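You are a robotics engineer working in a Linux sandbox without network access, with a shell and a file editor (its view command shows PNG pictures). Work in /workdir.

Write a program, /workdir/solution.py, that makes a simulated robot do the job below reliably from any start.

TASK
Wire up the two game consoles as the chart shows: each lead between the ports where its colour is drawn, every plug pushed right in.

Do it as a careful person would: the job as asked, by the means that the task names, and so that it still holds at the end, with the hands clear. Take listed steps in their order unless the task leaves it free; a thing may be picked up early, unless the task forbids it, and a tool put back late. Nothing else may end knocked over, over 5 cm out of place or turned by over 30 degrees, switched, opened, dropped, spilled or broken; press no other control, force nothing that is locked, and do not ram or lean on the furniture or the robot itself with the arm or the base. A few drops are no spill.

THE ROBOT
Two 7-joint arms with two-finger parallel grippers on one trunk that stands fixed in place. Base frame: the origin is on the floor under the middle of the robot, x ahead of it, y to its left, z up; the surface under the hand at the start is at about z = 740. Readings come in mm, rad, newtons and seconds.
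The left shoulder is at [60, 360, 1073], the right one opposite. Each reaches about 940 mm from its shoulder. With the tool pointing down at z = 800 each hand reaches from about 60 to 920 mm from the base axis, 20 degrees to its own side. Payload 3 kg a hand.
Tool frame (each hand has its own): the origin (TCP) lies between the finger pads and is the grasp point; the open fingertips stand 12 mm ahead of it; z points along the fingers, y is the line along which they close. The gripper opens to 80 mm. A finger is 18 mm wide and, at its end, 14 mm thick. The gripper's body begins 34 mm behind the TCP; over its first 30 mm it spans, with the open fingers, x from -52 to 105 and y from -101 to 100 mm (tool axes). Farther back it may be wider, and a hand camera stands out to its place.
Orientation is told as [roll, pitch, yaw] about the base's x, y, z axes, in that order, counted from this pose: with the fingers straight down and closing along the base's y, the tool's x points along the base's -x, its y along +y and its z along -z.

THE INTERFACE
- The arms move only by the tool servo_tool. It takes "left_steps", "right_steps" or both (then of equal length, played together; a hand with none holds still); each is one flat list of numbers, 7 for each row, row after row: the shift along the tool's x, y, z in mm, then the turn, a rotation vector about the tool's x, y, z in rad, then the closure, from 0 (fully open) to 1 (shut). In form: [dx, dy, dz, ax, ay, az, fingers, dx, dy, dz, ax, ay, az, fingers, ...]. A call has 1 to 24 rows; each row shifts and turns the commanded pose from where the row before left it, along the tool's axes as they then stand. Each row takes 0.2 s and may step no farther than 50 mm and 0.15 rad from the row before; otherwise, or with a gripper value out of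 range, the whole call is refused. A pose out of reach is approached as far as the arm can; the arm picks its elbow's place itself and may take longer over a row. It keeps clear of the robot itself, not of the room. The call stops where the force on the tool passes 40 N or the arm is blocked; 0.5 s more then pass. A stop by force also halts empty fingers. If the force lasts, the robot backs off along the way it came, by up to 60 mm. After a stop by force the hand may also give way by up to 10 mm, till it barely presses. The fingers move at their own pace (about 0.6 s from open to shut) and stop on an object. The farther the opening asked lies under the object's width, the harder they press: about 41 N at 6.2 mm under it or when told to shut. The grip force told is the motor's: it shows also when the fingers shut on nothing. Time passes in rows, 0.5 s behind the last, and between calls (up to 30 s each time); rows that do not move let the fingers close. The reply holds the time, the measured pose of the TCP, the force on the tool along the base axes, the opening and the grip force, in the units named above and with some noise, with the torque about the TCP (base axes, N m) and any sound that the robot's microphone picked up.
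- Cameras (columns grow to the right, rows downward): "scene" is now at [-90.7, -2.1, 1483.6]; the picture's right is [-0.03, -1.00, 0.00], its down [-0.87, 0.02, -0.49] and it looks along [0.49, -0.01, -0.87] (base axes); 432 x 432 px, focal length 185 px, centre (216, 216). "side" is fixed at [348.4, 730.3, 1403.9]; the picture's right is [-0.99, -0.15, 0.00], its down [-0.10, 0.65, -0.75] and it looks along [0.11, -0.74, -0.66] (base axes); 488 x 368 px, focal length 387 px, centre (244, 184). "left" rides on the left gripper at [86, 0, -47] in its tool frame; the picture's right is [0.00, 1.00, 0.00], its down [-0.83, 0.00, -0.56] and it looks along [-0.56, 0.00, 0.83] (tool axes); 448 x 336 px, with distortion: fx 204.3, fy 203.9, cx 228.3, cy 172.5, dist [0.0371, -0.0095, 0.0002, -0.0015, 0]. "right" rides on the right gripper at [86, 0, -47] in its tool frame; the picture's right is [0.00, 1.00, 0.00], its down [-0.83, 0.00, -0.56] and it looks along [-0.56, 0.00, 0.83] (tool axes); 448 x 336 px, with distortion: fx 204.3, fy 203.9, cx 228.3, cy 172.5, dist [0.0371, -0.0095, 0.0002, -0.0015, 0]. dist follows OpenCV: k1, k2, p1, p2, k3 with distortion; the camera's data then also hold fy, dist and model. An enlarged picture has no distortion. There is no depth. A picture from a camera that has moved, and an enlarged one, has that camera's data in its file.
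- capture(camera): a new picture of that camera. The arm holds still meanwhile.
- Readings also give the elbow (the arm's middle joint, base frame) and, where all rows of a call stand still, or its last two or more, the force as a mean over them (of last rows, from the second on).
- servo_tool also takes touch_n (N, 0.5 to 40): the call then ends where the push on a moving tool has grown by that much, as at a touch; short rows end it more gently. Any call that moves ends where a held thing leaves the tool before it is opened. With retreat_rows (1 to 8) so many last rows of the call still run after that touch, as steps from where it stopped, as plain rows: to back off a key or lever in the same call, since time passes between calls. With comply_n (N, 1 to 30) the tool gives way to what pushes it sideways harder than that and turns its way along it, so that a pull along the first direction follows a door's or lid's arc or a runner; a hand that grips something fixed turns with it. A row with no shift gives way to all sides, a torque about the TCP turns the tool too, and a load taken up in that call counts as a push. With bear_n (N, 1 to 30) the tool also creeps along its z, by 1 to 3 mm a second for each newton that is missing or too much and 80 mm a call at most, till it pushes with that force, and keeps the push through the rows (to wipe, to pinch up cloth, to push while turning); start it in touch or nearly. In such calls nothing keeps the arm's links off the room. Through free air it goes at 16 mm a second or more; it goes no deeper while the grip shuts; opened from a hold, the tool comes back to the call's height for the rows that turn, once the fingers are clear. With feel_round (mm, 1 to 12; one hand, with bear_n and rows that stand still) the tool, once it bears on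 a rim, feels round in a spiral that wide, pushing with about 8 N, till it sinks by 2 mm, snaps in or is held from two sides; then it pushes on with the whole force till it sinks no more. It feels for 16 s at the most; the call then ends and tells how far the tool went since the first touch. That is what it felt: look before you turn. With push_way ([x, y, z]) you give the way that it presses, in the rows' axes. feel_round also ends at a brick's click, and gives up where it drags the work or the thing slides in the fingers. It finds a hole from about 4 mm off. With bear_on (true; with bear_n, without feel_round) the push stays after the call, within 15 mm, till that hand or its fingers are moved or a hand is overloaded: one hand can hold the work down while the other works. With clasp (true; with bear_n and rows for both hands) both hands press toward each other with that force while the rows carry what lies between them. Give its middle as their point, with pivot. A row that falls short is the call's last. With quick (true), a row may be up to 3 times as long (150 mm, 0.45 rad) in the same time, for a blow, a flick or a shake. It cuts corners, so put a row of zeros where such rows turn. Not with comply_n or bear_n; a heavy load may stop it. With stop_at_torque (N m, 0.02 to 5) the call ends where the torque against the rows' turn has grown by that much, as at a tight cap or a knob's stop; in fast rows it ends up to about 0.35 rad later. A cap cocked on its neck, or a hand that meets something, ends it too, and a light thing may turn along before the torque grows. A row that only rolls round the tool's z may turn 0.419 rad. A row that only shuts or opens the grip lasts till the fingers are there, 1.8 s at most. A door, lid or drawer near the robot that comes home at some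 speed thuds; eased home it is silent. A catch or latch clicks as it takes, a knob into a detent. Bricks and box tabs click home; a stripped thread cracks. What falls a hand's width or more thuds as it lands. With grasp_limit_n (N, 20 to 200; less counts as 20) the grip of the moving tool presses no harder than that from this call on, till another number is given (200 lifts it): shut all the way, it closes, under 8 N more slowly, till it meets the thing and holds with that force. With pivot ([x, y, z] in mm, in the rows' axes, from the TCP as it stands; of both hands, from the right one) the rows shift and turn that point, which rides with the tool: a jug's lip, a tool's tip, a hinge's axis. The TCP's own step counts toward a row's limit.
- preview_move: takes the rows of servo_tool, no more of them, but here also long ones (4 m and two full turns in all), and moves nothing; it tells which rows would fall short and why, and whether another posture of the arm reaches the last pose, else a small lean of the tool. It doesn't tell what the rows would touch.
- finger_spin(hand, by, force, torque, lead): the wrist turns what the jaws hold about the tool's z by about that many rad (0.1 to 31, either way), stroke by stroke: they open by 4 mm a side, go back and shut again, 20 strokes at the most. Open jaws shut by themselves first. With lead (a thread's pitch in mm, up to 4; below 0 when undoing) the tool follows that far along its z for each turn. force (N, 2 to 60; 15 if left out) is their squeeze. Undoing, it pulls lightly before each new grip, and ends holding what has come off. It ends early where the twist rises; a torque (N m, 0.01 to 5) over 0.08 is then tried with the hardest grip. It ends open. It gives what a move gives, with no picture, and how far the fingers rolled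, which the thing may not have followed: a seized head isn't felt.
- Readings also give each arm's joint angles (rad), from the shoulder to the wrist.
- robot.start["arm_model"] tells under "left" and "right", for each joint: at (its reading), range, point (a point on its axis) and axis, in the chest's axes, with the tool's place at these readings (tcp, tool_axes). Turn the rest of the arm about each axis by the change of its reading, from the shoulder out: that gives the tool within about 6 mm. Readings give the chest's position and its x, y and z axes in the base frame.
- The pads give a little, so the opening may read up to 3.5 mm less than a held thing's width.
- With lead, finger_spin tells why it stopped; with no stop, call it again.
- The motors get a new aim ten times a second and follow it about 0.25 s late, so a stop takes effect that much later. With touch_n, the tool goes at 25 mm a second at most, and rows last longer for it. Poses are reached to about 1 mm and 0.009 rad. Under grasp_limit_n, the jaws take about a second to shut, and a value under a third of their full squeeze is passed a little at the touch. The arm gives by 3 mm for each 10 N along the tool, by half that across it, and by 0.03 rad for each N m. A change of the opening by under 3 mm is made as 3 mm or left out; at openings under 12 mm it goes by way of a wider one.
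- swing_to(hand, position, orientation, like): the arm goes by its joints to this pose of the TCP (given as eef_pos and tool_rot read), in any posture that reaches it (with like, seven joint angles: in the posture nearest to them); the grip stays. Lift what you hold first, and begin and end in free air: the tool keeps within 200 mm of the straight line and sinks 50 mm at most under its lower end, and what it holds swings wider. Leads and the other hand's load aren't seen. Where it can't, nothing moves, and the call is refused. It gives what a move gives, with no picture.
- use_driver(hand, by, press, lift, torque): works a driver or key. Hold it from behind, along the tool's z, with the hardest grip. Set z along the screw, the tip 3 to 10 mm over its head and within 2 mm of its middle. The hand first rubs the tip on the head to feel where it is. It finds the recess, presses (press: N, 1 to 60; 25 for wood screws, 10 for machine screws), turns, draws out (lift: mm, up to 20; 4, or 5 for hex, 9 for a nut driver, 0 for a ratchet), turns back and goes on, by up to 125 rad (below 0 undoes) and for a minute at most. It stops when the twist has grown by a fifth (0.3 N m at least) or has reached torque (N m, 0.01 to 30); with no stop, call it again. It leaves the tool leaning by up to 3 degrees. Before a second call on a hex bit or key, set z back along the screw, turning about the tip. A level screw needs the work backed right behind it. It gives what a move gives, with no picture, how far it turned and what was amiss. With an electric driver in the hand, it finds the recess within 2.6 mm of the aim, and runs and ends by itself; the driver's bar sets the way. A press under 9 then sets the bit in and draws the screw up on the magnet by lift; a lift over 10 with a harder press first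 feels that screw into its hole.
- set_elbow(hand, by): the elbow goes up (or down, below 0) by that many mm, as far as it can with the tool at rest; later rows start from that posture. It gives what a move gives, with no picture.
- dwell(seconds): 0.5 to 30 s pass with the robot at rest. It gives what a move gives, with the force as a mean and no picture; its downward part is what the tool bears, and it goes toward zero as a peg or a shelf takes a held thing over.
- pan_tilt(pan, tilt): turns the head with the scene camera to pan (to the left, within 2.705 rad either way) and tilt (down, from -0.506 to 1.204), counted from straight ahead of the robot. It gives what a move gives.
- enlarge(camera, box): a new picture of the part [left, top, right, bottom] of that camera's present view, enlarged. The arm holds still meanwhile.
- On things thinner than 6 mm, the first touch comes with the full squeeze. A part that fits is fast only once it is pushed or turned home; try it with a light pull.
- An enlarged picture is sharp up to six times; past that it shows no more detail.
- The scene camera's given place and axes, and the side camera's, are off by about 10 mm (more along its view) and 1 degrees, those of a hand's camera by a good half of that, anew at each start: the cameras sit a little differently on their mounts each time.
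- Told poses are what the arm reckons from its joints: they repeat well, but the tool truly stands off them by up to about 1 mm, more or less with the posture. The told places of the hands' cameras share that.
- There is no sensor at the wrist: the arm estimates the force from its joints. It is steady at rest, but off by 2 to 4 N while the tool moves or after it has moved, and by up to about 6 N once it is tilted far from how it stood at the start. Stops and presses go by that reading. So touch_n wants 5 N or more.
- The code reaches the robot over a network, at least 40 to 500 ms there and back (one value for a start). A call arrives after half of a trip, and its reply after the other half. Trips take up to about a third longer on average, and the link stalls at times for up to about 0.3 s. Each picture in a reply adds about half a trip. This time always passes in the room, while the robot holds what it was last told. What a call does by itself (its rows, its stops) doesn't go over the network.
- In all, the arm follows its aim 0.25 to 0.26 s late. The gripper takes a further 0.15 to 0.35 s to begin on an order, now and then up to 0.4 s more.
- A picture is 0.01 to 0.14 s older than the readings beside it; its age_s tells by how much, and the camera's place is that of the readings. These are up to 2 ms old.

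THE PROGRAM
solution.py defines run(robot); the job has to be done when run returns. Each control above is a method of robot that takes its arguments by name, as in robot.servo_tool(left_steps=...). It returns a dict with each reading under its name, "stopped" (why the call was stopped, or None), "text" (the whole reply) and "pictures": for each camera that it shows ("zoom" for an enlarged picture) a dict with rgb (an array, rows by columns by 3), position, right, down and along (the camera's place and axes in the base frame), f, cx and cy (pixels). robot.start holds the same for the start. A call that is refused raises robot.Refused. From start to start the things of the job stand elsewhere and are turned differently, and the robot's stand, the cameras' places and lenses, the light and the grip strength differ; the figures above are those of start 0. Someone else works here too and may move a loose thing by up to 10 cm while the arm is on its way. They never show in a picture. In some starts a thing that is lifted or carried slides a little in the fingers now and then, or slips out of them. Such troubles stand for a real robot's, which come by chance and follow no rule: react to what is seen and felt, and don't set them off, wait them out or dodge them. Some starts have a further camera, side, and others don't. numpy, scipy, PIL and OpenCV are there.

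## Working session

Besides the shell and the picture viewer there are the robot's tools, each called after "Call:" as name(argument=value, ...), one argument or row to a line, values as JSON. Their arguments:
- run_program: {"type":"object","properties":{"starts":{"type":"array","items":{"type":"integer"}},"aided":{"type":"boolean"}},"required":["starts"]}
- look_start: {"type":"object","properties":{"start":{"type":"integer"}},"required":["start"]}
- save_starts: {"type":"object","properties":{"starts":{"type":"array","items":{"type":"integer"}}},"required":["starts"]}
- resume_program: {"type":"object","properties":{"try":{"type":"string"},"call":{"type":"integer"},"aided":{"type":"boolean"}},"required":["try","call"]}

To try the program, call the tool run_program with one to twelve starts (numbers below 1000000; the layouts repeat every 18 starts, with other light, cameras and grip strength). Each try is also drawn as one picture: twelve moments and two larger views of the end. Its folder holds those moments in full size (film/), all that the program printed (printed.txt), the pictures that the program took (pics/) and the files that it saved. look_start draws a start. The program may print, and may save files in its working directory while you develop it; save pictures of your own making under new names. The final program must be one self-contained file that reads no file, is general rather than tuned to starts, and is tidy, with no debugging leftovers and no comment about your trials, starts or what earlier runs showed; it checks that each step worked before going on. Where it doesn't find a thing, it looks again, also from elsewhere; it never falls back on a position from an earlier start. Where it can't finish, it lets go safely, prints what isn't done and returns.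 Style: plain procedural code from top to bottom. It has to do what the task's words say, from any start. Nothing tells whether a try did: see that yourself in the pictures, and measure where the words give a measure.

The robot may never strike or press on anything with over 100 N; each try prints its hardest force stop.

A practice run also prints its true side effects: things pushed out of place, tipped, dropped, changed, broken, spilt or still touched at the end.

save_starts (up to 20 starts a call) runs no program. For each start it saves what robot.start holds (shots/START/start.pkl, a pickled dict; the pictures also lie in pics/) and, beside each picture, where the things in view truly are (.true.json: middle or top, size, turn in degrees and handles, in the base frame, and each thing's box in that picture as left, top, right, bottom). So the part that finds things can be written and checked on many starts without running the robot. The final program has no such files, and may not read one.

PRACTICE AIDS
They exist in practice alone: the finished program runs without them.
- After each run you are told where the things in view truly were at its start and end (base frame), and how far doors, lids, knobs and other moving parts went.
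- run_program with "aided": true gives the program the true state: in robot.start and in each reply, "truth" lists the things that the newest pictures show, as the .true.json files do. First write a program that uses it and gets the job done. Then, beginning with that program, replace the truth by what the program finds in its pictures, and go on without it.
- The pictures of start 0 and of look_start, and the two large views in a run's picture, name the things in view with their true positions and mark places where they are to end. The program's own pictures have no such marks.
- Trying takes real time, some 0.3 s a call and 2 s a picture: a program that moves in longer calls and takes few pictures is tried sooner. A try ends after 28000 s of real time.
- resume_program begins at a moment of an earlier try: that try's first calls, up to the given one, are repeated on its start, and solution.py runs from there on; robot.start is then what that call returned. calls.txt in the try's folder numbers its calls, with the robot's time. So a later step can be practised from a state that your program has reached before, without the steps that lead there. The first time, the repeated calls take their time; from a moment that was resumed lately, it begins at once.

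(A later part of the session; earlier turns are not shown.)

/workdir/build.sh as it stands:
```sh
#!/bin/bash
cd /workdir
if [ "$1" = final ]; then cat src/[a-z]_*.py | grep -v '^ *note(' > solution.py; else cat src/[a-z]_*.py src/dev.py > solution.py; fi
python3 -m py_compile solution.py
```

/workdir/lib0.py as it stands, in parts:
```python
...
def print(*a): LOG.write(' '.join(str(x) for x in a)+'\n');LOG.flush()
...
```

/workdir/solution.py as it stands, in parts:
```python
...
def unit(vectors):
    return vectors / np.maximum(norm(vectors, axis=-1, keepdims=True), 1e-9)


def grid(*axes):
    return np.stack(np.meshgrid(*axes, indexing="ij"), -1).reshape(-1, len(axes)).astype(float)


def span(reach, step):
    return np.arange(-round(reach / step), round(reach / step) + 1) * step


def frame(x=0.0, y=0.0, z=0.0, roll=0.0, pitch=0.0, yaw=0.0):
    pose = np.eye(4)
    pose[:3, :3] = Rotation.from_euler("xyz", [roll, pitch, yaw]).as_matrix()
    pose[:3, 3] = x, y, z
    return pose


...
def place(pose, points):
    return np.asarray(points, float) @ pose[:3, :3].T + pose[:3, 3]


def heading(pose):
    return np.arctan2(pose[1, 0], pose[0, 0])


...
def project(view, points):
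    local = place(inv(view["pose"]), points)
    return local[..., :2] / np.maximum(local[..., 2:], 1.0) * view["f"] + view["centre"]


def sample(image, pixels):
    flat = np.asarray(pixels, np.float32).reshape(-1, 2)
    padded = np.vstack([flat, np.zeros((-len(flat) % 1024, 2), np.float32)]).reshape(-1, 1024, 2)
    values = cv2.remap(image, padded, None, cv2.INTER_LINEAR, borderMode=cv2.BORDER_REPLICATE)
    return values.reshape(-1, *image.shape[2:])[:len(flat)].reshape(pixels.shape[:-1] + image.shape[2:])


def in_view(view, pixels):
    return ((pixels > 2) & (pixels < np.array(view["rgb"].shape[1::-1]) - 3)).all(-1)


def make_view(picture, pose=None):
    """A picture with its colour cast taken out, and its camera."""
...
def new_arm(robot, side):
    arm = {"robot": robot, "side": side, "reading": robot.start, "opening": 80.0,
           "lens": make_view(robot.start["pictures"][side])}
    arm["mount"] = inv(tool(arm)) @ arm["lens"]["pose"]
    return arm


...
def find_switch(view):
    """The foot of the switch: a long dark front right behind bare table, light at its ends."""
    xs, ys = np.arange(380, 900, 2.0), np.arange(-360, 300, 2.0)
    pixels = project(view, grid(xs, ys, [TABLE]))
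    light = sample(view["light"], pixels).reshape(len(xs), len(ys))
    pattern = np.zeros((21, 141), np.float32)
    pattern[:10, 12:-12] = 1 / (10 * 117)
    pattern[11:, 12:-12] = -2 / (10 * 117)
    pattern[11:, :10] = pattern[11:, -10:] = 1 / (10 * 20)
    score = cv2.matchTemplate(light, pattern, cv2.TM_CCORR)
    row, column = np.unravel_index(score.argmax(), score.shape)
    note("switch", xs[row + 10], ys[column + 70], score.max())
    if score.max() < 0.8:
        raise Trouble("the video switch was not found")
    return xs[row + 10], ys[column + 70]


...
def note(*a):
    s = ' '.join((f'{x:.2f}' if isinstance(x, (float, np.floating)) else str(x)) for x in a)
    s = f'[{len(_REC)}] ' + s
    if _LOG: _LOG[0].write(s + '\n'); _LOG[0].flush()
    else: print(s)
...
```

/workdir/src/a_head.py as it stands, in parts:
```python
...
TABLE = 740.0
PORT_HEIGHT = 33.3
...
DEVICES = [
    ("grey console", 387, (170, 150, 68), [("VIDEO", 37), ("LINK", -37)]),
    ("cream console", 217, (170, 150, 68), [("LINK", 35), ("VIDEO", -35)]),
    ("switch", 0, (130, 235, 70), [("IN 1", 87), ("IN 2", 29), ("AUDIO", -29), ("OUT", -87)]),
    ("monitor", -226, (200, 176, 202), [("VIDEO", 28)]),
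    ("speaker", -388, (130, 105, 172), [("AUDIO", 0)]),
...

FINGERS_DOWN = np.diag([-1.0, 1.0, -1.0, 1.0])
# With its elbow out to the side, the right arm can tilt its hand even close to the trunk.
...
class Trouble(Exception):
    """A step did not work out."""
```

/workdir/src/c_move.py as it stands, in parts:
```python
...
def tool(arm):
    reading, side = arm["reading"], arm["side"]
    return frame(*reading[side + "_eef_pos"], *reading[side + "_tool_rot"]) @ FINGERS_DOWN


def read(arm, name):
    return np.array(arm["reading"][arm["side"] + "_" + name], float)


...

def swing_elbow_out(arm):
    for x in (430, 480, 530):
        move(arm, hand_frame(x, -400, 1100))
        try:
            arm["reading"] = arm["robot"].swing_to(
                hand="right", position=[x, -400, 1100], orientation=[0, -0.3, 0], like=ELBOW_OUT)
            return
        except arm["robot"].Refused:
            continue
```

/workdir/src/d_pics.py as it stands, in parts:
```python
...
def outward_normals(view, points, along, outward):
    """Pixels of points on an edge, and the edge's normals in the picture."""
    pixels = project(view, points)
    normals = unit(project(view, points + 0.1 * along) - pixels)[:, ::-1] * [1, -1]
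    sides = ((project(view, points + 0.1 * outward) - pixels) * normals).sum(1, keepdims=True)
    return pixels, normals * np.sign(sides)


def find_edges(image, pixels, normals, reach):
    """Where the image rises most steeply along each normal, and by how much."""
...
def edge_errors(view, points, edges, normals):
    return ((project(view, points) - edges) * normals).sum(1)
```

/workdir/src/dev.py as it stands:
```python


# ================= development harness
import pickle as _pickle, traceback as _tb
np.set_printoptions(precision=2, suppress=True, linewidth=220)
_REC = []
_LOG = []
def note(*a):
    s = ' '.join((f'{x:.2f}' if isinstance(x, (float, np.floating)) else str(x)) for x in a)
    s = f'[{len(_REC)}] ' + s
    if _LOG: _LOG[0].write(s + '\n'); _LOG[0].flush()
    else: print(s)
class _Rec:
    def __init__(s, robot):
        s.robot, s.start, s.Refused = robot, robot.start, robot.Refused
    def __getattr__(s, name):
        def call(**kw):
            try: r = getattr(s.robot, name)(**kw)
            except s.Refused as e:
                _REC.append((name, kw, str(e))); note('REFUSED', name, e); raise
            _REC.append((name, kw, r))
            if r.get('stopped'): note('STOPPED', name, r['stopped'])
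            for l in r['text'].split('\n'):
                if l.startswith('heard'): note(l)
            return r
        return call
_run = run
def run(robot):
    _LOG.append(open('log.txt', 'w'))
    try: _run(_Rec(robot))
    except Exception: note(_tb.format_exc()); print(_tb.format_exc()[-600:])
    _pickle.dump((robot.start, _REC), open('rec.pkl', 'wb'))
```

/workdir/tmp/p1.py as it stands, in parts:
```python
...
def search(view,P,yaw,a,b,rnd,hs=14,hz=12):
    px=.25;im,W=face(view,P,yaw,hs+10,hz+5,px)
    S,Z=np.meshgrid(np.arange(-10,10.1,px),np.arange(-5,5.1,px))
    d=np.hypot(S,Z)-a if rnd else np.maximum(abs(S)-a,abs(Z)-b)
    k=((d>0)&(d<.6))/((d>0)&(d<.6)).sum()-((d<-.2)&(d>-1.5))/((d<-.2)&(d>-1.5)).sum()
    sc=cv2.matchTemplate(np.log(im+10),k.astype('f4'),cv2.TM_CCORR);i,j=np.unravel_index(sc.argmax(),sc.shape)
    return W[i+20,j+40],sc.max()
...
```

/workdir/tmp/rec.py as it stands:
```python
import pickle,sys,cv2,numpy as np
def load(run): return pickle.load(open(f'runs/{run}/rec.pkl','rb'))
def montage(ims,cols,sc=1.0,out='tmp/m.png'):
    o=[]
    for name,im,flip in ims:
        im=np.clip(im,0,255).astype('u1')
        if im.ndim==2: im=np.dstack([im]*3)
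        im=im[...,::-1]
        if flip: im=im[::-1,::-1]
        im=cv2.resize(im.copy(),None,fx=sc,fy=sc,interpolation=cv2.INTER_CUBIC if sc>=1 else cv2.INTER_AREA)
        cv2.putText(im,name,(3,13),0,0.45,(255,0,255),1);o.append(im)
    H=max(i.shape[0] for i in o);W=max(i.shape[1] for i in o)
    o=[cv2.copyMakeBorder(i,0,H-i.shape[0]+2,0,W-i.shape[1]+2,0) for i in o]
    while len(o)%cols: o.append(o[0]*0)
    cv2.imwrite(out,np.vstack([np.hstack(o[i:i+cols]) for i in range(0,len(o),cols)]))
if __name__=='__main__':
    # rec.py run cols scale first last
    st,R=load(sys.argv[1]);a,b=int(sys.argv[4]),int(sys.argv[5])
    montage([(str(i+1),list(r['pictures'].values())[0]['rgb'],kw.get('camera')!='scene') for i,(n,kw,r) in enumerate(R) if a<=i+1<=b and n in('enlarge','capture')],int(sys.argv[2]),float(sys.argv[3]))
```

Call:
run_program(
  starts=[14],
  aided=true,
)

```text
start 14: the program ran to its end; ended at 146 s after 101 calls; force stops 0; side effects: none; picture: runs/012_start14/film.png
truly, at the start (base frame, mm): yellow lead middle [478.0, 183.0, 742.0]; yellow plug middle [632.0, 369.0, 746.0], turned -93.0 degrees; yellow plug middle [608.0, -20.0, 746.0], turned -93.0 degrees; green lead middle [460.0, 263.0, 745.0]; green plug middle [549.0, 294.0, 745.0], turned -103.0 degrees; green plug middle [537.0, 199.0, 745.0], turned -101.0 degrees; blue lead middle [501.0, 70.0, 743.0]; blue plug middle [578.0, 127.0, 746.0], turned -82.0 degrees; blue plug middle [590.0, 35.0, 746.0], turned -82.0 degrees; red lead middle [529.0, -223.0, 743.0]; red plug middle [675.0, -51.0, 746.0], turned -89.0 degrees; red plug middle [667.0, -410.0, 746.0], turned -93.0 degrees; white lead middle [529.0, -141.0, 744.0]; white plug middle [630.0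, -125.0, 746.0], turned -115.0 degrees; white plug middle [583.0, -226.0, 746.0], turned -115.0 degrees; small monitor middle [825.0, -268.0, 841.0], turned -90.0 degrees
truly, at the end (base frame, mm): yellow lead middle [478.0, 183.0, 742.0]; yellow plug middle [632.0, 369.0, 746.0], turned -93.0 degrees; yellow plug middle [608.0, -20.0, 746.0], turned -93.0 degrees; green lead middle [460.0, 263.0, 745.0]; green plug middle [549.0, 294.0, 745.0], turned -103.0 degrees; green plug middle [537.0, 199.0, 745.0], turned -101.0 degrees; blue lead middle [501.0, 70.0, 743.0]; blue plug middle [578.0, 127.0, 746.0], turned -82.0 degrees; blue plug middle [590.0, 35.0, 746.0], turned -82.0 degrees; red lead middle [529.0, -223.0, 743.0]; red plug middle [675.0, -51.0, 746.0], turned -89.0 degrees; red plug middle [667.0, -410.0, 746.0], turned -93.0 degrees; white lead middle [529.0, -141.0, 744.0]; white plug middle [630.0, -125.0, 746.0], turned -115.0 degrees; white plug middle [583.0, -226.0, 746.0], turned -115.0 degrees; brown carton left bottom flap middle [430.0, -829.0, 814.0], turned to 1.1 degrees (shut 90.0, open 0.0)
truly, parts that move: brown carton left bottom flap turns from 90 (shut) to 0 (open) degrees: 1.1 at the start, 1.1 to 1.1 on the way, 1.1 at the end
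Traceback (most recent call last):
  File "solution.py", line 347, in run
    try: _run(_Rec(robot))
         ~~~~^^^^^^^^^^^^^
  File "solution.py", line 314, in run
    park(arm);J('park')
    ~~~~^^^^^
  File "solution.py", line 128, in park
    move(arm, hand_frame(430, 400 if arm["side"] == "left" else -400, 1060))
    ~~~~^^^^^^^^^^^^^^^^^^^^^^^^^^^^^^^^^^^^^^^^^^^^^^^^^^^^^^^^^^^^^^^^^^^^
  File "solution.py", line 119, in move
    raise Trouble(f"the {arm['side']} hand did not get where it was sent")
<run_path>.Trouble: the right hand did not get where it was sent
```

```bash
cd /workdir; cut -c1-220 runs/012_start14/log.txt | tr -s ' '
```

```text
[2] --- plain -190
[4] at every row is [ 400.4 -189.5 899.6] [0. 0.] [ 0.23 -0.17 0.25 2.78 0.08 0.53 0.41] [ 80. -333.9 1398.2] 6.80
[6] at every row is [ 400.3 -190.9 800.3] [-0.5 0. ] [-1.04 -0.89 2.07 2.67 2.24 0.35 -0.94] [ -14.1 -90.1 1241.2] 11.00
[8] at every row is [ 469.5 -190. 790.3] [-0.5 0. ] [-1.26 -0.99 2.09 2.51 2.16 0.41 -0.96] [ 39.9 -65. 1211.9] 12.80
[10] at every row is [ 360.8 -189.8 790.3] [-0.5 -0. ] [-0.94 -0.87 2.12 2.72 2.36 0.31 -0.96] [ -40.9 -101.3 1243.8] 14.70
[12] at every row is [ 399.8 -189.7 899.6] [ 0. -0.01] [-0.76 -0.54 1.35 2.72 0.84 0.74 -0.12] [ 8.1 -200. 1353.1] 17.10
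[13] park [ 430.6 -399.8 1060.8] [-0. 0.01] [-0.89 -0.71 0.72 2.6 0.48 1.16 -0.52] [ 2. -203. 1352.9] 19.50
[14] --- plain -290
[16] at every row is [ 400. -290.4 900.2] [0. 0.] [ 0.05 -0.27 0.18 2.88 0.09 0.52 0.14] [ 54.1 -346. 1398.8] 24.10
[18] at every row is [ 400.2 -290.6 799.9] [-0.5 -0. ] [-1.19 -0.87 1.99 2.8 2.41 0.51 -1.34] [ 33.1 -88. 1251. ] 28.10
[20] at every row is [ 470.1 -290.1 789.7] [-0.5 -0. ] [-1.42 -0.96 2.04 2.62 2.29 0.55 -1.3 ] [ 91.8 -72.9 1225.2] 29.80
[22] at every row is [ 359.1 -290.3 790. ] [-0.5 -0. ] [-1.09 -0.85 2.04 2.88 2.53 0.5 -1.35] [ 3.1 -93.1 1253.3] 31.80
[24] at every row is [ 400. -288.4 900.4] [-0. 0.] [-0.84 -0.59 1.22 2.83 0.87 0.75 -0.41] [ 15.9 -194.1 1351. ] 34.30
[25] park [ 430.1 -400.7 1059.3] [-0. 0.] [-0.97 -0.76 0.78 2.6 0.55 1.19 -0.57] [ 8.8 -184. 1342.8] 36.30
[26] --- plain -380
[28] at every row is [ 398.8 -379.7 900.5] [ 0. -0.] [-0.07 -0.29 0.01 2.91 -0. 0.52 -0.05] [ 49. -358.2 1399. ] 41.00
[30] at every row is [ 400.3 -380.2 799.6] [-0.5 0. ] [-1.51 -0.76 1.92 2.85 2.41 0.62 -1.73] [ 122. -115.9 1282.1] 45.30
[32] at every row is [ 470.2 -380.6 790.2] [-0.5 0.01] [-1.71 -0.85 2.02 2.65 2.31 0.62 -1.65] [ 169. -111. 1254.2] 47.00
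[34] at every row is [ 360.3 -379.3 789.7] [-0.5 -0. ] [-1.43 -0.76 1.95 2.94 2.55 0.64 -1.78] [ 102. -112. 1281.] 48.90
[36] at every row is [ 399.8 -380.6 899.8] [ 0. -0.] [-1.12 -0.65 1.24 2.83 0.94 0.81 -0.72] [ 55.8 -172.2 1339.9] 51.20
[37] park [ 430. -399.8 1060. ] [0. 0.01] [-1.1 -0.86 0.88 2.58 0.66 1.27 -0.67] [ 24.9 -149. 1319.1] 53.20
[38] --- plain -480
[40] at every row is [ 399.5 -480. 899.8] [0. 0.] [-0.19 -0.23 -0.17 2.85 -0.08 0.52 -0.28] [ 66.1 -375. 1399. ] 58.10
[42] at every row is [ 400.8 -480.7 799.9] [-0.51 -0.01] [-2.05 -0.53 1.96 2.78 2.29 0.6 -2.16] [ 213.9 -230.8 1330. ] 62.50
[44] at every row is [ 470.4 -479.3 790.3] [-0.5 0.01] [-2.18 -0.65 2.11 2.59 2.22 0.58 -2. ] [ 245.9 -217. 1299.9] 64.20
[46] at every row is [ 359.3 -479.8 789.4] [-0.5 0.01] [-2.03 -0.53 1.93 2.88 2.35 0.65 -2.26] [ 211.1 -229. 1331. ] 66.10
[48] at every row is [ 399.9 -480.6 900.3] [-0. -0.01] [-1.48 -0.6 1.29 2.78 0.9 0.77 -0.96] [ 124. -193.9 1346.8] 68.50
[49] park [ 430. -400. 1059.7] [0. 0.] [-1.19 -0.93 0.94 2.57 0.73 1.33 -0.73] [ 38. -126.1 1299.9] 70.50
[50] --- elbow -190
[52] at every row is [ 400. -188.7 900.3] [ 0. -0.] [ 0.13 -0.18 0.36 2.78 0.13 0.53 0.38] [ 76. -328.8 1397.9] 76.00
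[53] elbow [ 399.8 -189.2 900.4] [ 0. -0.] [-0.9 -1.16 1.47 2.67 1.29 1.25 -0.4 ] [ -55.1 -85.1 1208. ] 78.90
[55] at every row is [ 399.9 -190. 800.1] [-0.5 0. ] [-0.76 -1.34 2.01 2.75 2.17 0.74 -0.55] [-116.9 -88.1 1112.1] 81.20
[57] at every row is [ 470.7 -190.4 790. ] [-0.5 0. ] [-1. -1.46 1.97 2.58 2.15 0.83 -0.62] [ -47.9 -51.9 1077. ] 82.90
[59] at every row is [ 359.6 -190. 790.4] [-0.5 0. ] [-0.64 -1.27 2.08 2.81 2.21 0.67 -0.48] [-149.2 -115. 1127. ] 84.80
[61] at every row is [ 400. -189.1 899.9] [-0. -0.] [-0.89 -1.08 1.47 2.67 1.25 1.18 -0.37] [ -51. -95. 1228.8] 87.10
[62] park [ 430.7 -400.2 1058.6] [0. 0.] [-1.23 -0.98 0.96 2.57 0.77 1.36 -0.76] [ 44.9 -115.9 1289.1] 89.50
[63] --- elbow -290
[65] at every row is [ 400.5 -289.7 899.8] [0. 0.] [ 0.04 -0.27 0.18 2.88 0.09 0.53 0.14] [ 54.9 -345.1 1399. ] 94.60
[66] elbow [ 400.6 -289.6 899.8] [0. 0.] [-1.06 -1.2 1.44 2.76 1.3 1.28 -0.67] [ -10.7 -66. 1196.9] 97.60
[68] at every row is [ 399.5 -291. 800.2] [-0.5 -0. ] [-0.94 -1.3 2.02 2.88 2.35 0.83 -0.9 ] [ -66.1 -63.1 1122.9] 99.90
[70] at every row is [ 470.8 -289. 790.4] [-0.5 0. ] [-1.17 -1.42 1.98 2.68 2.28 0.92 -0.93] [ 7. -38. 1088.9] 101.60
[72] at every row is [ 360. -289.9 789.5] [-0.5 0. ] [-0.82 -1.23 2.1 2.95 2.46 0.77 -0.89] [-100. -83.1 1138.9] 103.50
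[74] at every row is [ 400. -291.2 900. ] [-0.01 0. ] [-1.04 -1.14 1.43 2.77 1.28 1.22 -0.65] [ -11.9 -74.9 1215.9] 105.80
[75] park [ 430.2 -400.6 1058.9] [0. 0.] [-1.32 -1.07 1. 2.55 0.84 1.45 -0.83] [ 62. -94. 1262.9] 107.70
[76] --- elbow -380
[78] at every row is [ 399.4 -378.6 900.3] [0. 0.01] [-0.06 -0.29 0.01 2.91 0.02 0.53 -0.07] [ 49.9 -359.1 1398.9] 113.00
[79] elbow [ 399.8 -379. 900.2] [0. 0.01] [-1.29 -1.2 1.42 2.79 1.3 1.28 -0.93] [ 59.9 -59. 1200. ] 116.20
[81] at every row is [ 400. -379.8 800. ] [-0.5 -0. ] [-1.27 -1.21 1.96 2.92 2.41 0.93 -1.32] [ 42. -45. 1157.] 118.50
[83] at every row is [ 470.1 -381. 790. ] [-0.5 -0. ] [-1.46 -1.3 1.95 2.71 2.33 0.96 -1.29] [ 102.9 -41. 1128.1] 120.20
[85] at every row is [ 360. -379.5 790.3] [-0.5 -0. ] [-1.18 -1.15 2.03 3. 2.53 0.9 -1.35] [ 14. -51. 1169.] 122.10
[87] at every row is [ 400.2 -379.9 900.2] [0. 0.] [-1.28 -1.14 1.42 2.79 1.27 1.22 -0.91] [ 58. -67. 1216.9] 124.40
[88] park [ 430.1 -400.2 1059.6] [0. 0.] [-1.36 -1.15 1.02 2.54 0.89 1.5 -0.87] [ 74. -81.1 1241.8] 126.40
[89] --- elbow -480
[91] at every row is [ 400.2 -480.4 899.8] [ 0. -0.] [-0.19 -0.23 -0.17 2.85 -0.07 0.52 -0.29] [ 65.9 -374.9 1399. ] 131.70
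[92] elbow [ 400.7 -480.4 900.2] [-0. 0.01] [ 0.96 -1.2 -1.45 2.72 -1.31 1.28 0.53] [ -38.1 -646.1 1197.2] 134.80
[94] at every row is [ 399.3 -479.7 799.6] [-0.5 0. ] [ 1.06 -0.93 -2.02 2.75 -2.33 0.46 1.09] [ -9.1 -636. 1232.9] 137.90
[96] at every row is [ 470.2 -480.3 790.3] [-0.5 -0.01] [ 1.3 -1.02 -2.04 2.58 -2.23 0.53 1.09] [ 53. -658.1 1206. ] 139.60
[98] at every row is [ 359.8 -480.6 790.4] [-0.5 0. ] [ 0.96 -0.9 -2.07 2.81 -2.44 0.42 1.1 ] [ -37.1 -625. 1238.2] 141.50
[100] SHORT right hand w [ 376.4 -481. 833.5] [-0.3 -0. ] [ 1.07 -0.44 -1.88 2.83 -1.75 0.19 0.85] [ 52. -537.2 1347.9] 143.30
[101] Traceback (most recent call last):
 File "solution.py", line 347, in run
 try: _run(_Rec(robot))
 ~~~~^^^^^^^^^^^^^
 File "solution.py", line 314, in run
 park(arm);J('park')
 ~~~~^^^^^
 File "solution.py", line 128, in park
 move(arm, hand_frame(430, 400 if arm["side"] == "left" else -400, 1060))
 ~~~~^^^^^^^^^^^^^^^^^^^^^^^^^^^^^^^^^^^^^^^^^^^^^^^^^^^^^^^^^^^^^^^^^^^^
 File "solution.py", line 119, in move
 raise Trouble(f"the {arm['side']} hand did not get where it was sent")
<run_path>.Trouble: the right hand did not get where it was sent
```

```bash
cd /workdir
python3 - <<'E'
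import re
s=open('src/c_move.py').read();s=s[:s.index('def swing_elbow_out')];open('src/c_move.py','w').write(s)
s=open('src/a_head.py').read();s=re.sub(r'# With its elbow.*\nELBOW_OUT.*\n','',s);open('src/a_head.py','w').write(s)
s=open('tmp/rec.py').read()
s=s.replace("if __name__","""def views(run):
    sys.path.insert(0,'.')
    import solution as S,re
    st,R=load(run)[:2];out={}
    class Rb: start=st
    arms={h:S.new_arm(Rb,h) for h in('left','right')}
    for l in open(f'runs/{run}/log.txt'):
        m=re.search(r'calib (\\w+) \\[(.*?)\\]',l)
        if m: arms[m[1]]['mount']=arms[m[1]]['mount']@S.frame(*(np.array(m[2].split(),float)/[1,1,1,100,100,100]))
    for i,(n,kw,r) in enumerate(R):
        if isinstance(r,str): continue
        if 'left_eef_pos' in r:
            for a in arms.values(): a['reading']=r
        if n=='enlarge':
            c=kw['camera'];out[i+1]=S.make_view(r['pictures']['zoom'],S.tool(arms[c])@arms[c]['mount'] if c in arms else None)
            out[i+1]['truth']=r.get('truth');out[i+1]['cam']=c
            if c in arms: out[i+1]['tool']=S.tool(arms[c])
    return out
if __name__""")
open('tmp/rec.py','w').write(s)
E
./build.sh; cat > tmp/t2.py <<'E'
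import sys; sys.path[:0]=['.','tmp']
from solution import *
import rec
ims=[]
for s,F,Y in ((0,525,-42),(9,525,-42),(16,725,-42)):
    V=rec.views(f'010_start{s}')
    v=V[23];zs=np.arange(1150,780,-1.);ys=np.arange(Y+420,Y-180,-1.)
    P=grid([F+300],ys,zs);im=sample(v['rgb'],project(v,P)).reshape(len(ys),len(zs),3).transpose(1,0,2).copy();im[::50,::4]=(0,255,255);im[::4,::50]=(0,255,255);ims.append((f'{s}',im,0))
for s,F,Y in ((0,525,-42),(9,525,-42),(16,725,-42)):
    V=rec.views(f'010_start{s}');rows=[]
    for i,(n,o,sz,p) in zip((25,27,32,34,36),DEVICES):
        v=V[i];xs=np.arange(F+12,F-35,-.5) if (s==9 and i>33) else np.arange(F+20,F-27,-.5);ys=np.arange(Y+o+150,Y+o-150,-.5)
        rows.append(sample(v['rgb'],project(v,grid(xs,ys,[740]))).reshape(len(xs),len(ys),3)[:74] if 0 else sample(v['rgb'],project(v,grid(xs,ys,[740]))).reshape(len(xs),len(ys),3))
    ims.append((f'{s}',np.vstack(rows),0))
rec.montage(ims,3)
V=rec.views('010_start9')
for s in (0,9,16):
  V=rec.views(f'010_start{s}')
  for i in (29,38):
    v=V[i];o=''
    for t in v['truth']:
        if 'plug' in t['name']:
            uv=project(v,np.array(t['centre'])+[[0,0,5]]+grid([-4,0,4],[-2,0,2],[0]))
            if in_view(v,uv).all(): o+=f"{t['name'][:3]} {sample(v['rgb'],uv).mean(0).astype(int)} "
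    print(s,i,o,np.median(v['rgb'],(0,1)).astype(int))
print(v['truth'][1])
E
python3 tmp/t2.py
```

```text
0 29 yel [237 208  71] yel [244 219  81] gre [ 86 159  99] gre [ 86 158  99] blu [ 57  93 167] blu [ 68 110 195] red [170  62  64]  [201 199 197]
0 38 yel [241 238 102] blu [ 75 121 214] red [193  81  84] red [167  64  66] whi [211 211 211] whi [206 205 207]  [194 194 193]
9 29 yel [206 174  52] yel [224 192  56] gre [ 77 145  90] gre [ 73 140  86] blu [ 58  92 166] blu [ 60  97 175] red [181  87  89]  [180 179 177]
9 38 yel [246 222  66] blu [ 72 116 209] red [199  75  80] red [179  68  71] whi [215 215 215] whi [227 226 228]  [195 195 194]
16 29 yel [260 226  73] yel [242 207  65] gre [104 183 121] gre [ 82 167 100] blu [ 81 125 213] blu [ 85 128 217] red [192 102 105]  [212 211 209]
16 38 yel [241 207  67] blu [ 85 126 213] red [175  68  71] red [208  88  93] whi [254 251 250] whi [241 239 240]  [205 205 204]
{'name': 'yellow plug', 'centre': [634.0, 394.0, 746.0], 'size': [21.0, 12.0, 49.0], 'yaw': -86.0, 'tilt': 90, 'foot_top_z': [740.0, 752.0]}
```

View /workdir/tmp/m.png

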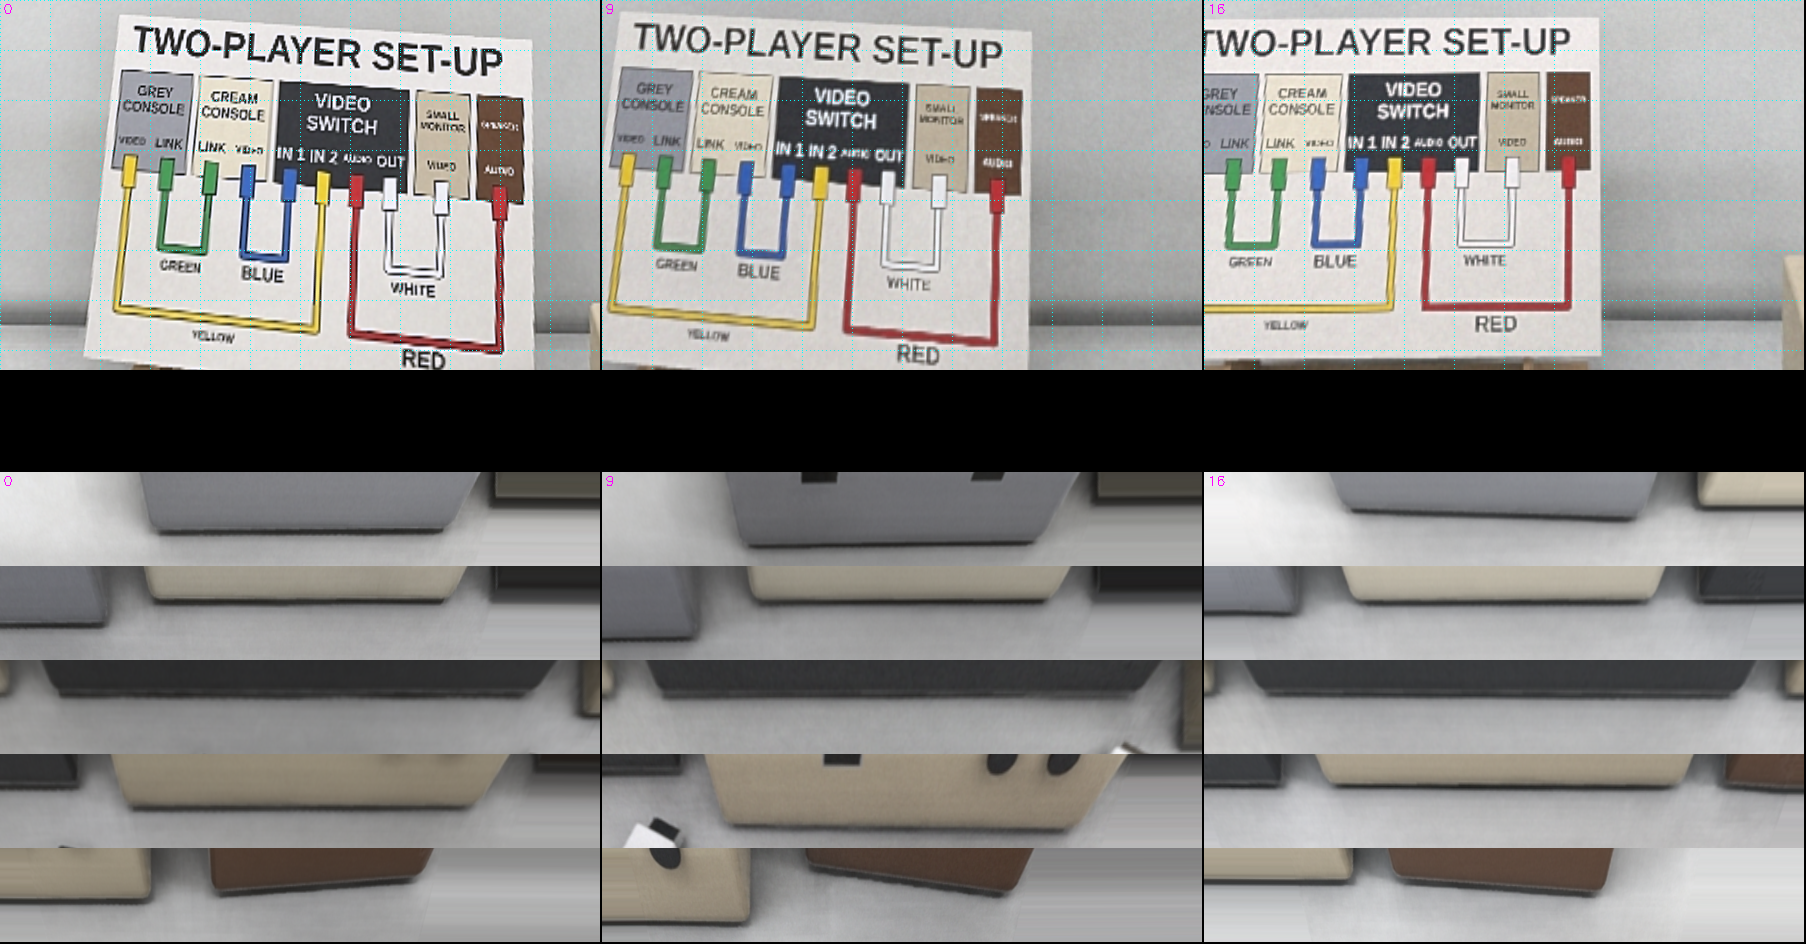

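```bash
cd /workdir; python3 - <<'E'
s=open('src/a_head.py').read()
s=s.replace('''FINGERS_DOWN =''','''# Half the width and half the height of a port's opening.
SOCKETS = {"jack": (2.15, 2.15), "link": (6.62, 2.86), "video": (7.57, 2.86)}
# The kind of plug, its body's (length, width, thickness), and its look in neutral light.
LEADS = {
    "green": ("link", (30, 18, 11), (85, 160, 98)),
    "blue": ("video", (30, 21, 12), (70, 113, 200)),
    "white": ("video", (30, 21, 12), None),
    "yellow": ("video", (30, 21, 12), (240, 208, 68)),
    "red": ("jack", (32, 12, 12), (185, 62, 67)),
}
TIP = 9.0
# Where the ten ports are drawn across the chart.
CHART_SLOTS = np.array([0, 0.102, 0.225, 0.33, 0.445, 0.536, 0.625, 0.716, 0.85, 1])

FINGERS_DOWN =''')
open('src/a_head.py','w').write(s)
s=open('src/d_pics.py').read()
s+='''def seen_from(view, pose):
    return dict(view, pose=inv(pose) @ view["pose"])


def contrasts(view, image, pose, outline, changes, gap):
    """For each small change of a pose, how much the image rises across each outline point."""
    points, _, outward = outline
    turns = Rotation.from_euler("xyz", changes[:, 3:]).as_matrix()
    inner, outer = (sample(image, project(seen_from(view, pose), (points + k * outward) @ turns.transpose(0, 2, 1)
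                                          + changes[:, None, :3])) for k in (-gap, gap))
    return outer - inner


def fit_outline(view, image, pose, outline_at, slack, reaches, least_rise):
    """Fit a pose so that its outline lies on edges; slack is the likely error of each of its six values.

    Gives the pose and the share of the outline that is borne out.
    """
    scale = view["f"] / norm(pose[:3, 3] - view["pose"][:3, 3])
    change = np.zeros(6)
    for reach in reaches:
        fitted = pose @ frame(*(change * slack))
        points, along, outward = outline_at(fitted)
        pixels, normals = outward_normals(seen_from(view, fitted), points, along, outward)
        edges, rise = find_edges(image, pixels, normals, reach * scale)
        good = in_view(view, pixels) & (rise > least_rise)

        def errors(change):
            moved = seen_from(view, pose @ frame(*(change * slack)))
            return np.r_[edge_errors(moved, points[good], edges[good], normals[good]), change * 0.5]

        fit = least_squares(errors, change, loss="soft_l1", f_scale=0.5)
        change = fit.x
    return pose @ frame(*(change * slack)), (abs(fit.fun[:-6]) < max(1.0, 0.3 * scale)).sum() / len(points)


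def colour_share(rgb, colour):
    """How much of a lead's colour each pixel has, from 0 to 1."""
    wanted = np.array(LEADS[colour][2], np.float32)
    wanted = wanted / wanted.mean() - 1
    mean = rgb.mean(-1, keepdims=True)
    tint = (rgb - mean) / (mean + 8)
    along = tint @ wanted / (wanted @ wanted)
    across = norm(tint - along[..., None] * wanted, axis=-1) / norm(wanted)
    return np.clip((along - 2 * across) / 0.5, 0, 1)


'''
open('src/d_pics.py','w').write(s)
E
cat > src/f_dev.py <<'E'
# ---------------------------------------------------------------- devices and chart

def find_switch(view):
    """The foot of the switch: a long dark front right behind bare table."""
    xs, ys = np.arange(380, 900, 2.0), np.arange(-360, 300, 2.0)
    light = sample(view["light"], project(view, grid(xs, ys, [TABLE]))).reshape(len(xs), len(ys))
    pattern = np.zeros((21, 125), np.float32)
    pattern[:10], pattern[11:] = 1 / 1250, -1 / 1250
    score = cv2.matchTemplate(light, pattern, cv2.TM_CCORR)
    row, column = np.unravel_index(score.argmax(), score.shape)
    note("switch", xs[row + 10], ys[column + 62], score.max())
    if score.max() < 0.5:
        raise Trouble("the video switch was not found")
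    return xs[row + 10], ys[column + 62]


def lay_out(x, y):
    """The devices at their rough places beside the switch, and all their ports from left to right."""
    devices, ports = [], []
    for name, offset, size, sockets in DEVICES:
        device = {"name": name, "size": np.array(size, float), "pose": frame(x, y + offset, TABLE), "ports": []}
        for label, beside in sockets:
            device["ports"].append({"name": f"{name} {label}", "device": device, "beside": beside, "filled": False,
                                    "kind": {"AUDIO": "jack", "LINK": "link"}.get(label, "video")})
        devices.append(device)
        ports += device["ports"]
    return devices, ports


def port_pose(port):
    return port["device"]["pose"] @ frame(0, port["beside"], PORT_HEIGHT)


def socket_outline(kind):
    wide, high = SOCKETS[kind]
    if kind == "jack":
        angles = np.linspace(0, 2 * np.pi, 24, endpoint=False)
        outward = np.c_[0 * angles, np.cos(angles), np.sin(angles)]
        points = wide * outward
    else:
        points = np.vstack([grid([0], np.linspace(-0.8, 0.8, 8) * wide, [-high, high]),
                            grid([0], [-wide, wide], np.linspace(-0.55, 0.55, 6) * high)])
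        outward = np.sign(points) * (abs(points) == [1, wide, high])
    return points, np.cross([1, 0, 0], outward), outward


def find_front(view, device):
    """Put a device's front on the dark line along its foot."""
    changes = grid(span(45, 1), [0], [0], [0], [0], span(0.4, 0.01))
    points = grid([0], np.linspace(-0.3, 0.3, 24) * device["size"][1], [0])
    outline = points, 0 * points + [0, 1, 0], 0 * points + [-1, 0, 0]
    score = np.clip(contrasts(view, view["light"], device["pose"], outline, changes, 1.2), 0, 0.5).mean(1)
    pose = device["pose"] @ frame(*changes[score.argmax()])
    pose, share = fit_outline(view, view["light"], pose, lambda _: outline, [3, 0, 0, 0, 0, 0.05], (1.5, 1), 0.1)
    note("front", device["name"], pose[:2, 3], heading(pose), score.max(), share)
    if score.max() < 0.2 or share < 0.5:
        raise Trouble(f"the front of the {device['name']} was not found")
    return pose


def find_ports(view, front, ports, reach):
    """Shift a device's front till the outlines of its empty ports lie on dark holes in light rims."""
    changes = grid([0], span(reach, 0.5), span(3, 0.4), [0], [0], [0])
    score = np.mean([np.clip(contrasts(view, view["light"], front @ frame(0, port["beside"], PORT_HEIGHT),
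                                       socket_outline(port["kind"]), changes, 0.45), -0.3, 0.3).mean(1)
                     for port in ports], axis=0)
    _, beside, above = changes[score.argmax(), :3]
    note("ports", ports[0]["name"], beside, above, score.max(), score[abs(changes[:, 1] - beside) > 5].max())
    if score.max() < 0.13:
        raise Trouble(f"the {ports[0]['name']} port was not found")
    sight = place(inv(front), view["pose"][:3, 3]) - [0, beside, PORT_HEIGHT]
    return front @ frame(*(np.array([0, beside, above]) - sight * above / sight[2]))


def fit_port(view, port):
    """A port's pose, from close by."""
    pose, outline = port_pose(port), socket_outline(port["kind"])
    changes = grid([0], span(5, 0.25), span(4, 0.25), [0], [0], [0])
    score = np.clip(contrasts(view, view["light"], pose, outline, changes, 0.35), -0.3, 0.5).mean(1)
    pose, share = fit_outline(view, view["light"], pose @ frame(*changes[score.argmax()]), lambda _: outline,
                              [0, 2, 2, 0, 0, 0], (0.4, 0.3), 0.08)
    note("port", port["name"], (inv(port_pose(port)) @ pose)[:3, 3], pose[:3, 3], score.max(), share)
    if share < 0.6:
        raise Trouble(f"the {port['name']} port is not where it was")
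    return pose


def read_chart(view, x, y):
    """The colours drawn at the ten ports, from left to right."""
    ys, zs = np.arange(y + 560, y - 260, -1.0), np.arange(1150, 850, -1.0)
    pixels = project(view, grid([x + 300], ys, zs))
    rgb = (sample(view["rgb"], pixels) * in_view(view, pixels)[:, None]).reshape(len(ys), len(zs), 3)
    legs = []
    for colour in (colour for colour in LEADS if colour != "white"):
        mask = (colour_share(rgb, colour) > 0.6).astype(np.uint8)
        mask = cv2.morphologyEx(mask, cv2.MORPH_OPEN, np.ones((5, 18), np.uint8))
        count, labels, stats, _ = cv2.connectedComponentsWithStats(mask)
        if count < 3:
            raise Trouble(f"the chart's {colour} lead was not made out")
        for label in 1 + np.argsort(-stats[1:, cv2.CC_STAT_AREA])[:2]:
            across, down = np.nonzero(labels == label)
            legs.append((across[down < down.min() + 20].mean(), colour))
    legs.sort()
    places = [across for across, _ in legs]
    misfit, slots = min((np.polyfit(CHART_SLOTS[list(slots)], places, 2, full=True)[1][0], slots)
                        for slots in itertools.combinations(range(10), 8))
    colours = ["white"] * 10
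    for slot, (_, colour) in zip(slots, legs):
        colours[slot] = colour
    note("chart", colours, misfit)
    if misfit > 60:
        raise Trouble("the chart was not made out")
    return colours


E
cat > src/g_plug.py <<'E'
# ---------------------------------------------------------------- plugs

def plug_body(colour):
    """Points on a plug's body whose hull is its shape."""
    kind, (length, width, thickness), _ = LEADS[colour]
    angles = np.linspace(0, 2 * np.pi, 48, endpoint=False)
    if kind == "jack":
        return np.vstack([np.c_[0 * angles + x, width / 2 * np.cos(angles), width / 2 * np.sin(angles)]
                          for x in (-0.3, 0.3 - length)])
    radius = 1.5
    ball = radius * unit(grid(*[np.arange(-2.5, 3)] * 3))
    ball = np.vstack([ball, radius * unit(grid(*[[-1, 0, 1]] * 3))])
    corners = grid([-radius, radius - length], [radius - width / 2, width / 2 - radius],
                   [radius - thickness / 2, thickness / 2 - radius])
    return (corners[:, None] + ball).reshape(-1, 3)


def plug_outline(view, colour, pose, hand=None):
    """The outline of a plug's body as the camera sees it, less what its cord and a hand's pads hide."""
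    body, local = plug_body(colour), seen_from(view, pose)
    length = LEADS[colour][1][0]
    pixels = project(local, body).astype(np.float32)
    hull = cv2.convexHull(pixels, returnPoints=False).ravel()
    hull = np.r_[hull, hull[0]]
    way = np.r_[0, np.cumsum(norm(np.diff(pixels[hull], axis=0), axis=1))]
    marks = (np.arange(100) + 0.5) * way[-1] / 100
    points = np.transpose([np.interp(marks, way, body[hull, axis]) for axis in range(3)])
    along = unit(np.diff(body[hull], axis=0)[np.searchsorted(way, marks) - 1])
    outward = unit(np.cross(along, points - local["pose"][:3, 3]))
    outward *= np.sign(((points - [-length / 2, 0, 0]) * outward).sum(1, keepdims=True))
    shown = (points[:, 0] > 4 - length) | (abs(points[:, 1]) > 4.8) | (points[:, 2] > 4.5)
    if hand is not None:
        x, y, z = place(inv(hand) @ pose, points).T
        shown &= (abs(x) > 9.7) | (z > 12.7) | (abs(y) < LEADS[colour][1][1] / 2 - 1)
    return points[shown], along[shown], outward[shown]


def plug_contrast(view, colour):
    """An image that rises from a plug of this colour to what is round it."""
    rgb = view["rgb"]
    if colour == "white":
        return -2 * np.log(rgb.min(2) + 10)
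    wanted = np.array(LEADS[colour][2], np.float32)
    strength = rgb @ unit(wanted - wanted.mean())
    return -strength / max(np.percentile(strength, 99), 20).astype(np.float32)


def fit_plug(view, colour, pose, changes, slack, hand=None):
    """Search round a guessed pose for a plug, fit it, and tell how well its outline is borne out."""
    image = plug_contrast(view, colour)
    outline = plug_outline(view, colour, pose, hand)
    score = np.clip(contrasts(view, image, pose, outline, changes, 1.0), 0, 0.3).mean(1)
    return fit_outline(view, image, pose @ frame(*changes[score.argmax()]),
                       lambda pose: plug_outline(view, colour, pose, hand), slack, (1.5, 0.7, 0.4), 0.05)


def loose_plugs(view, colour, devices):
    """Rough poses of the plugs of one colour that lie before the devices, the clearest first."""
    _, (length, width, thickness), _ = LEADS[colour]
    front = max(device["pose"][0, 3] for device in devices)
    xs, ys = np.arange(front - 400, front + 40), view["pose"][1, 3] + span(350, 1)
    floor = grid(xs, ys, [TABLE + 0.7 * thickness])
    pixels = project(view, floor)
    rgb = sample(view["rgb"], pixels).reshape(len(xs), len(ys), 3)
    if colour == "white":
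        level = np.clip(rgb.min(2) * 0.8, 0, 255).astype(np.uint8)
        share = np.clip((level / (cv2.medianBlur(level, 51) + 1.0) - 1.01) / 0.07, 0, 1)
    else:
        share = colour_share(rgb, colour)
    free = in_view(view, pixels) & (distances(floor, devices) > 3) & (floor[:, 0] < front)
    share = (share * free.reshape(share.shape)).astype(np.float32)

    yaws, scores = span(np.pi, np.pi / 24)[1:], []
    for yaw in yaws:
        x, y, _ = place(frame(yaw=-yaw), grid(span(36, 1), span(36, 1), [0])).T
        body = (abs(x) < length / 2 - 1) & (abs(y) < width / 2 - 1)
        cord = (x < -length / 2 - 3) & (x > -length / 2 - 18) & (abs(y) < 2.5)
        around = ((abs(x) < length / 2 + 11) & (abs(y) < width / 2 + 7)
                  & ((abs(y) > width / 2 + 2) | (x > length / 2 + 4) | (x < -length / 2 - 4) & (abs(y) > 6)))
        pattern = 0.8 * body / body.sum() + 0.2 * cord / cord.sum() - around / around.sum()
        scores.append(cv2.filter2D(share, -1, pattern.reshape(73, 73).astype(np.float32)))
    best, turn = np.max(scores, axis=0), np.argmax(scores, axis=0)
    plugs = []
    while best.max() > 0.55 and len(plugs) < 4:
        row, column = np.unravel_index(best.argmax(), best.shape)
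        plugs.append(frame(xs[row], ys[column], TABLE + thickness / 2, yaw=yaws[turn[row, column]]) @ frame(length / 2))
        note("loose", colour, plugs[-1][:2, 3], heading(plugs[-1]), best.max())
        cv2.circle(best, (int(column), int(row)), 20, 0, -1)
    return plugs


E
cat > src/h_plan.py <<'E'
# ---------------------------------------------------------------- keeping clear

def distances(points, devices):
    """How far each point is outside the nearest device."""
    gaps = [(abs(place(inv(device["pose"]), points) - device["size"] * [0.5, 0, 0.5]) - device["size"] / 2).max(-1)
            for device in devices]
    return np.min(gaps, axis=0)


E
./build.sh; cat > tmp/t3.py <<'E'
import sys; sys.path[:0]=['.','tmp']
from solution import *
import solution,rec,time
for s in (0,9,16):
    V=rec.views(f'010_start{s}');print('=====',s)
    x,y=find_switch(V[19]);read_chart(V[23],x,y)
    devices,ports=lay_out(x,y)
    for i,d in zip((25,27,32,34,36),devices):
        t0=time.time()
        N=solution.note;solution.note=lambda *a:L.append(' '.join((f'{x:.2f}' if isinstance(x,(float,np.floating)) else str(x)) for x in a[2:]));L=[]
        try:
          d['pose']=find_ports(V[i],find_front(V[i],d),d['ports'],45);o=''
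          for p in d['ports']:
            try: q=fit_port(V[i],p);o+=str((inv(d['pose'])@q)[1:3,3])
            except Trouble: o+='--'
        except Trouble as e: o=e
        solution.note=N;print(d['name'][:5],d['pose'][:3,3],L[:2],o)
    solution.note=lambda *a:L.append(a[-1])
    for i,cols in ((29,('yellow','green','blue')),(38,('red','white'))):
        o=''
        for c in cols:
            L=[];T=[frame(*t['centre'],yaw=np.radians(t['yaw']+90))@frame(16) for t in V[i]['truth'] if t['name']==c+' plug']
            for p,sc in zip(loose_plugs(V[i],c,devices),L):
                e=min((inv(t)@p for t in T),key=lambda e:norm(e[:2,3]));o+=f"{c[0]} {e[:2,3].round().astype(int)} {heading(e):.2f} s{sc:.2f}| "
        print(o)
    solution.note=N
E
time python3 tmp/t3.py
```

```text
===== 0
[0] switch 526.00 -42.00 0.75
[0] chart ['yellow', 'green', 'green', 'blue', 'blue', 'yellow', 'red', 'white', 'white', 'red'] 1.13
grey  [511.78 346.81 740.  ] ['[513.77 345.  ] 0.00 0.50 1.00', '1.50 -1.60 0.22 0.13'] [33.24 33.18][-36.46  33.61]
cream [523.19 175.41 740.  ] ['[525.83 175.  ] 0.01 0.50 1.00', '0.00 -2.00 0.30 0.12'] [34.58 33.96][-35.02  33.67]
switc [526. -42. 740.] ['[526.05 -42.  ] -0.00 0.50 1.00', '1.50 -1.60 0.11 0.06'] the switch IN 1 port was not found
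monit [ 514.62 -266.17  740.  ] ['[ 516.61 -268.  ] 0.00 0.50 1.00', '1.50 -1.60 0.30 0.11'] [28.01 33.56]
speak [ 521.89 -438.01  740.  ] ['[ 523.36 -429.98] 0.07 0.50 1.00', '-8.50 -1.60 0.30 0.08'] [ 0.01 33.47]
y [-1  0] 0.09 s0.88| y [-1  1] -0.04 s0.81| g [0 1] 0.07 s0.98| g [0 3] 0.07 s0.97| g [-50  -1] -3.07 s0.63| g [-50  -3] -3.07 s0.60| b [-1  1] 0.03 s0.98| b [-1  2] 0.03 s0.95| b [-51  -4] -2.98 s0.57| b [-51   3] 3.05 s0.56| 
r [-4  2] 0.02 s0.96| r [-2 -3] 0.02 s0.90| r [-56   1] -3.12 s0.72| r [-55  -4] -3.12 s0.71| w [-1  0] -0.02 s0.96| w [0 0] -0.02 s0.96| w [-158  178] 2.86 s0.75| w [-79 174] 0.24 s0.64| 
===== 9
[0] switch 526.00 -38.00 0.69
[0] chart ['yellow', 'green', 'green', 'blue', 'blue', 'yellow', 'red', 'white', 'white', 'red'] 1.31
grey  [505.43 352.41 740.  ] ['[507.81 349.  ] 0.01 0.50 1.00', '3.00 -2.00 0.23 0.12'] [33.75 33.15][-36.16  33.27]
cream [523.33 175.02 740.  ] ['[525.89 179.  ] 0.01 0.50 1.00', '-4.50 -2.00 0.30 0.12'] [35.12 33.58][-34.53  33.56]
switc [523.31 -41.06 740.  ] ['[526. -38.] 0.00 0.49 1.00', '-3.50 -2.00 0.15 0.07'] [87.72 33.43][31.   33.49][-28.74  33.33][-85.6   32.94]
monit [ 496.31 -264.66  740.  ] ['[ 498.19 -264.  ] -0.01 0.43 1.00', '-1.00 -1.60 0.30 0.11'] [27.74 33.5 ]
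speak [ 516.41 -432.6   740.  ] ['[ 519.42 -426.06] -0.14 0.50 1.00', '-7.00 -1.60 0.30 0.08'] [-0.07 33.5 ]
y [-2  0] 0.07 s0.88| y [0 3] -0.01 s0.81| g [-1  0] 0.04 s0.97| g [ 0 -1] -0.07 s0.96| g [-50   3] 3.07 s0.59| g [-51   2] 3.05 s0.58| b [0 2] 0.04 s0.94| b [0 0] -0.09 s0.91| b [-49   4] 3.05 s0.55| 
r [-3 -3] -0.01 s0.96| r [-1  2] -0.01 s0.93| r [-54   2] 3.13 s0.74| r [-55  -2] 3.13 s0.74| w [ 0 -1] -0.02 s0.96| w [-1  2] 0.11 s0.86| w [ 16 -39] -1.06 s0.56| 
===== 16
[0] switch 728.00 -40.00 0.92
[0] chart ['yellow', 'green', 'green', 'blue', 'blue', 'yellow', 'red', 'white', 'white', 'red'] 2.15
grey  [720.27 352.91 740.  ] ['[722.11 346.97] -0.03 0.50 1.00', '6.00 -1.60 0.22 0.13'] [33.32 33.31][-36.39  33.11]
cream [722.95 175.53 740.  ] ['[725.48 177.  ] 0.00 0.50 1.00', '-1.50 -2.00 0.30 0.11'] [34.83 33.64][-34.64  33.61]
switc [728. -40. 740.] ['[726.02 -40.  ] -0.01 0.50 1.00', '-1.00 -1.60 0.13 0.07'] the switch IN 1 port was not found
monit [ 724.81 -266.06  740.  ] ['[ 727.4  -266.01] -0.01 0.50 1.00', '0.00 -2.00 0.30 0.12'] [27.89 33.53]
speak [ 721.6  -427.09  740.  ] ['[ 723.54 -428.05] -0.07 0.50 1.00', '1.00 -1.60 0.30 0.04'] [ 0.01 33.37]
y [-2  0] 0.06 s0.85| y [-1  1] -0.09 s0.85| g [-1  1] 0.03 s0.98| g [0 1] 0.01 s0.97| g [-50   4] 3.02 s0.59| g [-51   3] 3.04 s0.58| b [0 1] -0.02 s0.95| b [0 4] 0.02 s0.88| 
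r [-2  0] -0.09 s0.95| r [-4 -1] 0.04 s0.95| r [-55   2] -3.10 s0.75| r [-56  -4] -3.10 s0.74| w [0 2] 0.08 s0.96| w [ 1 -1] -0.05 s0.95| w [ -3 104] -0.31 s0.73| w [18 95] 2.70 s0.66| 
real	0m16.614s
user	0m18.939s
sys	0m0.997s
```

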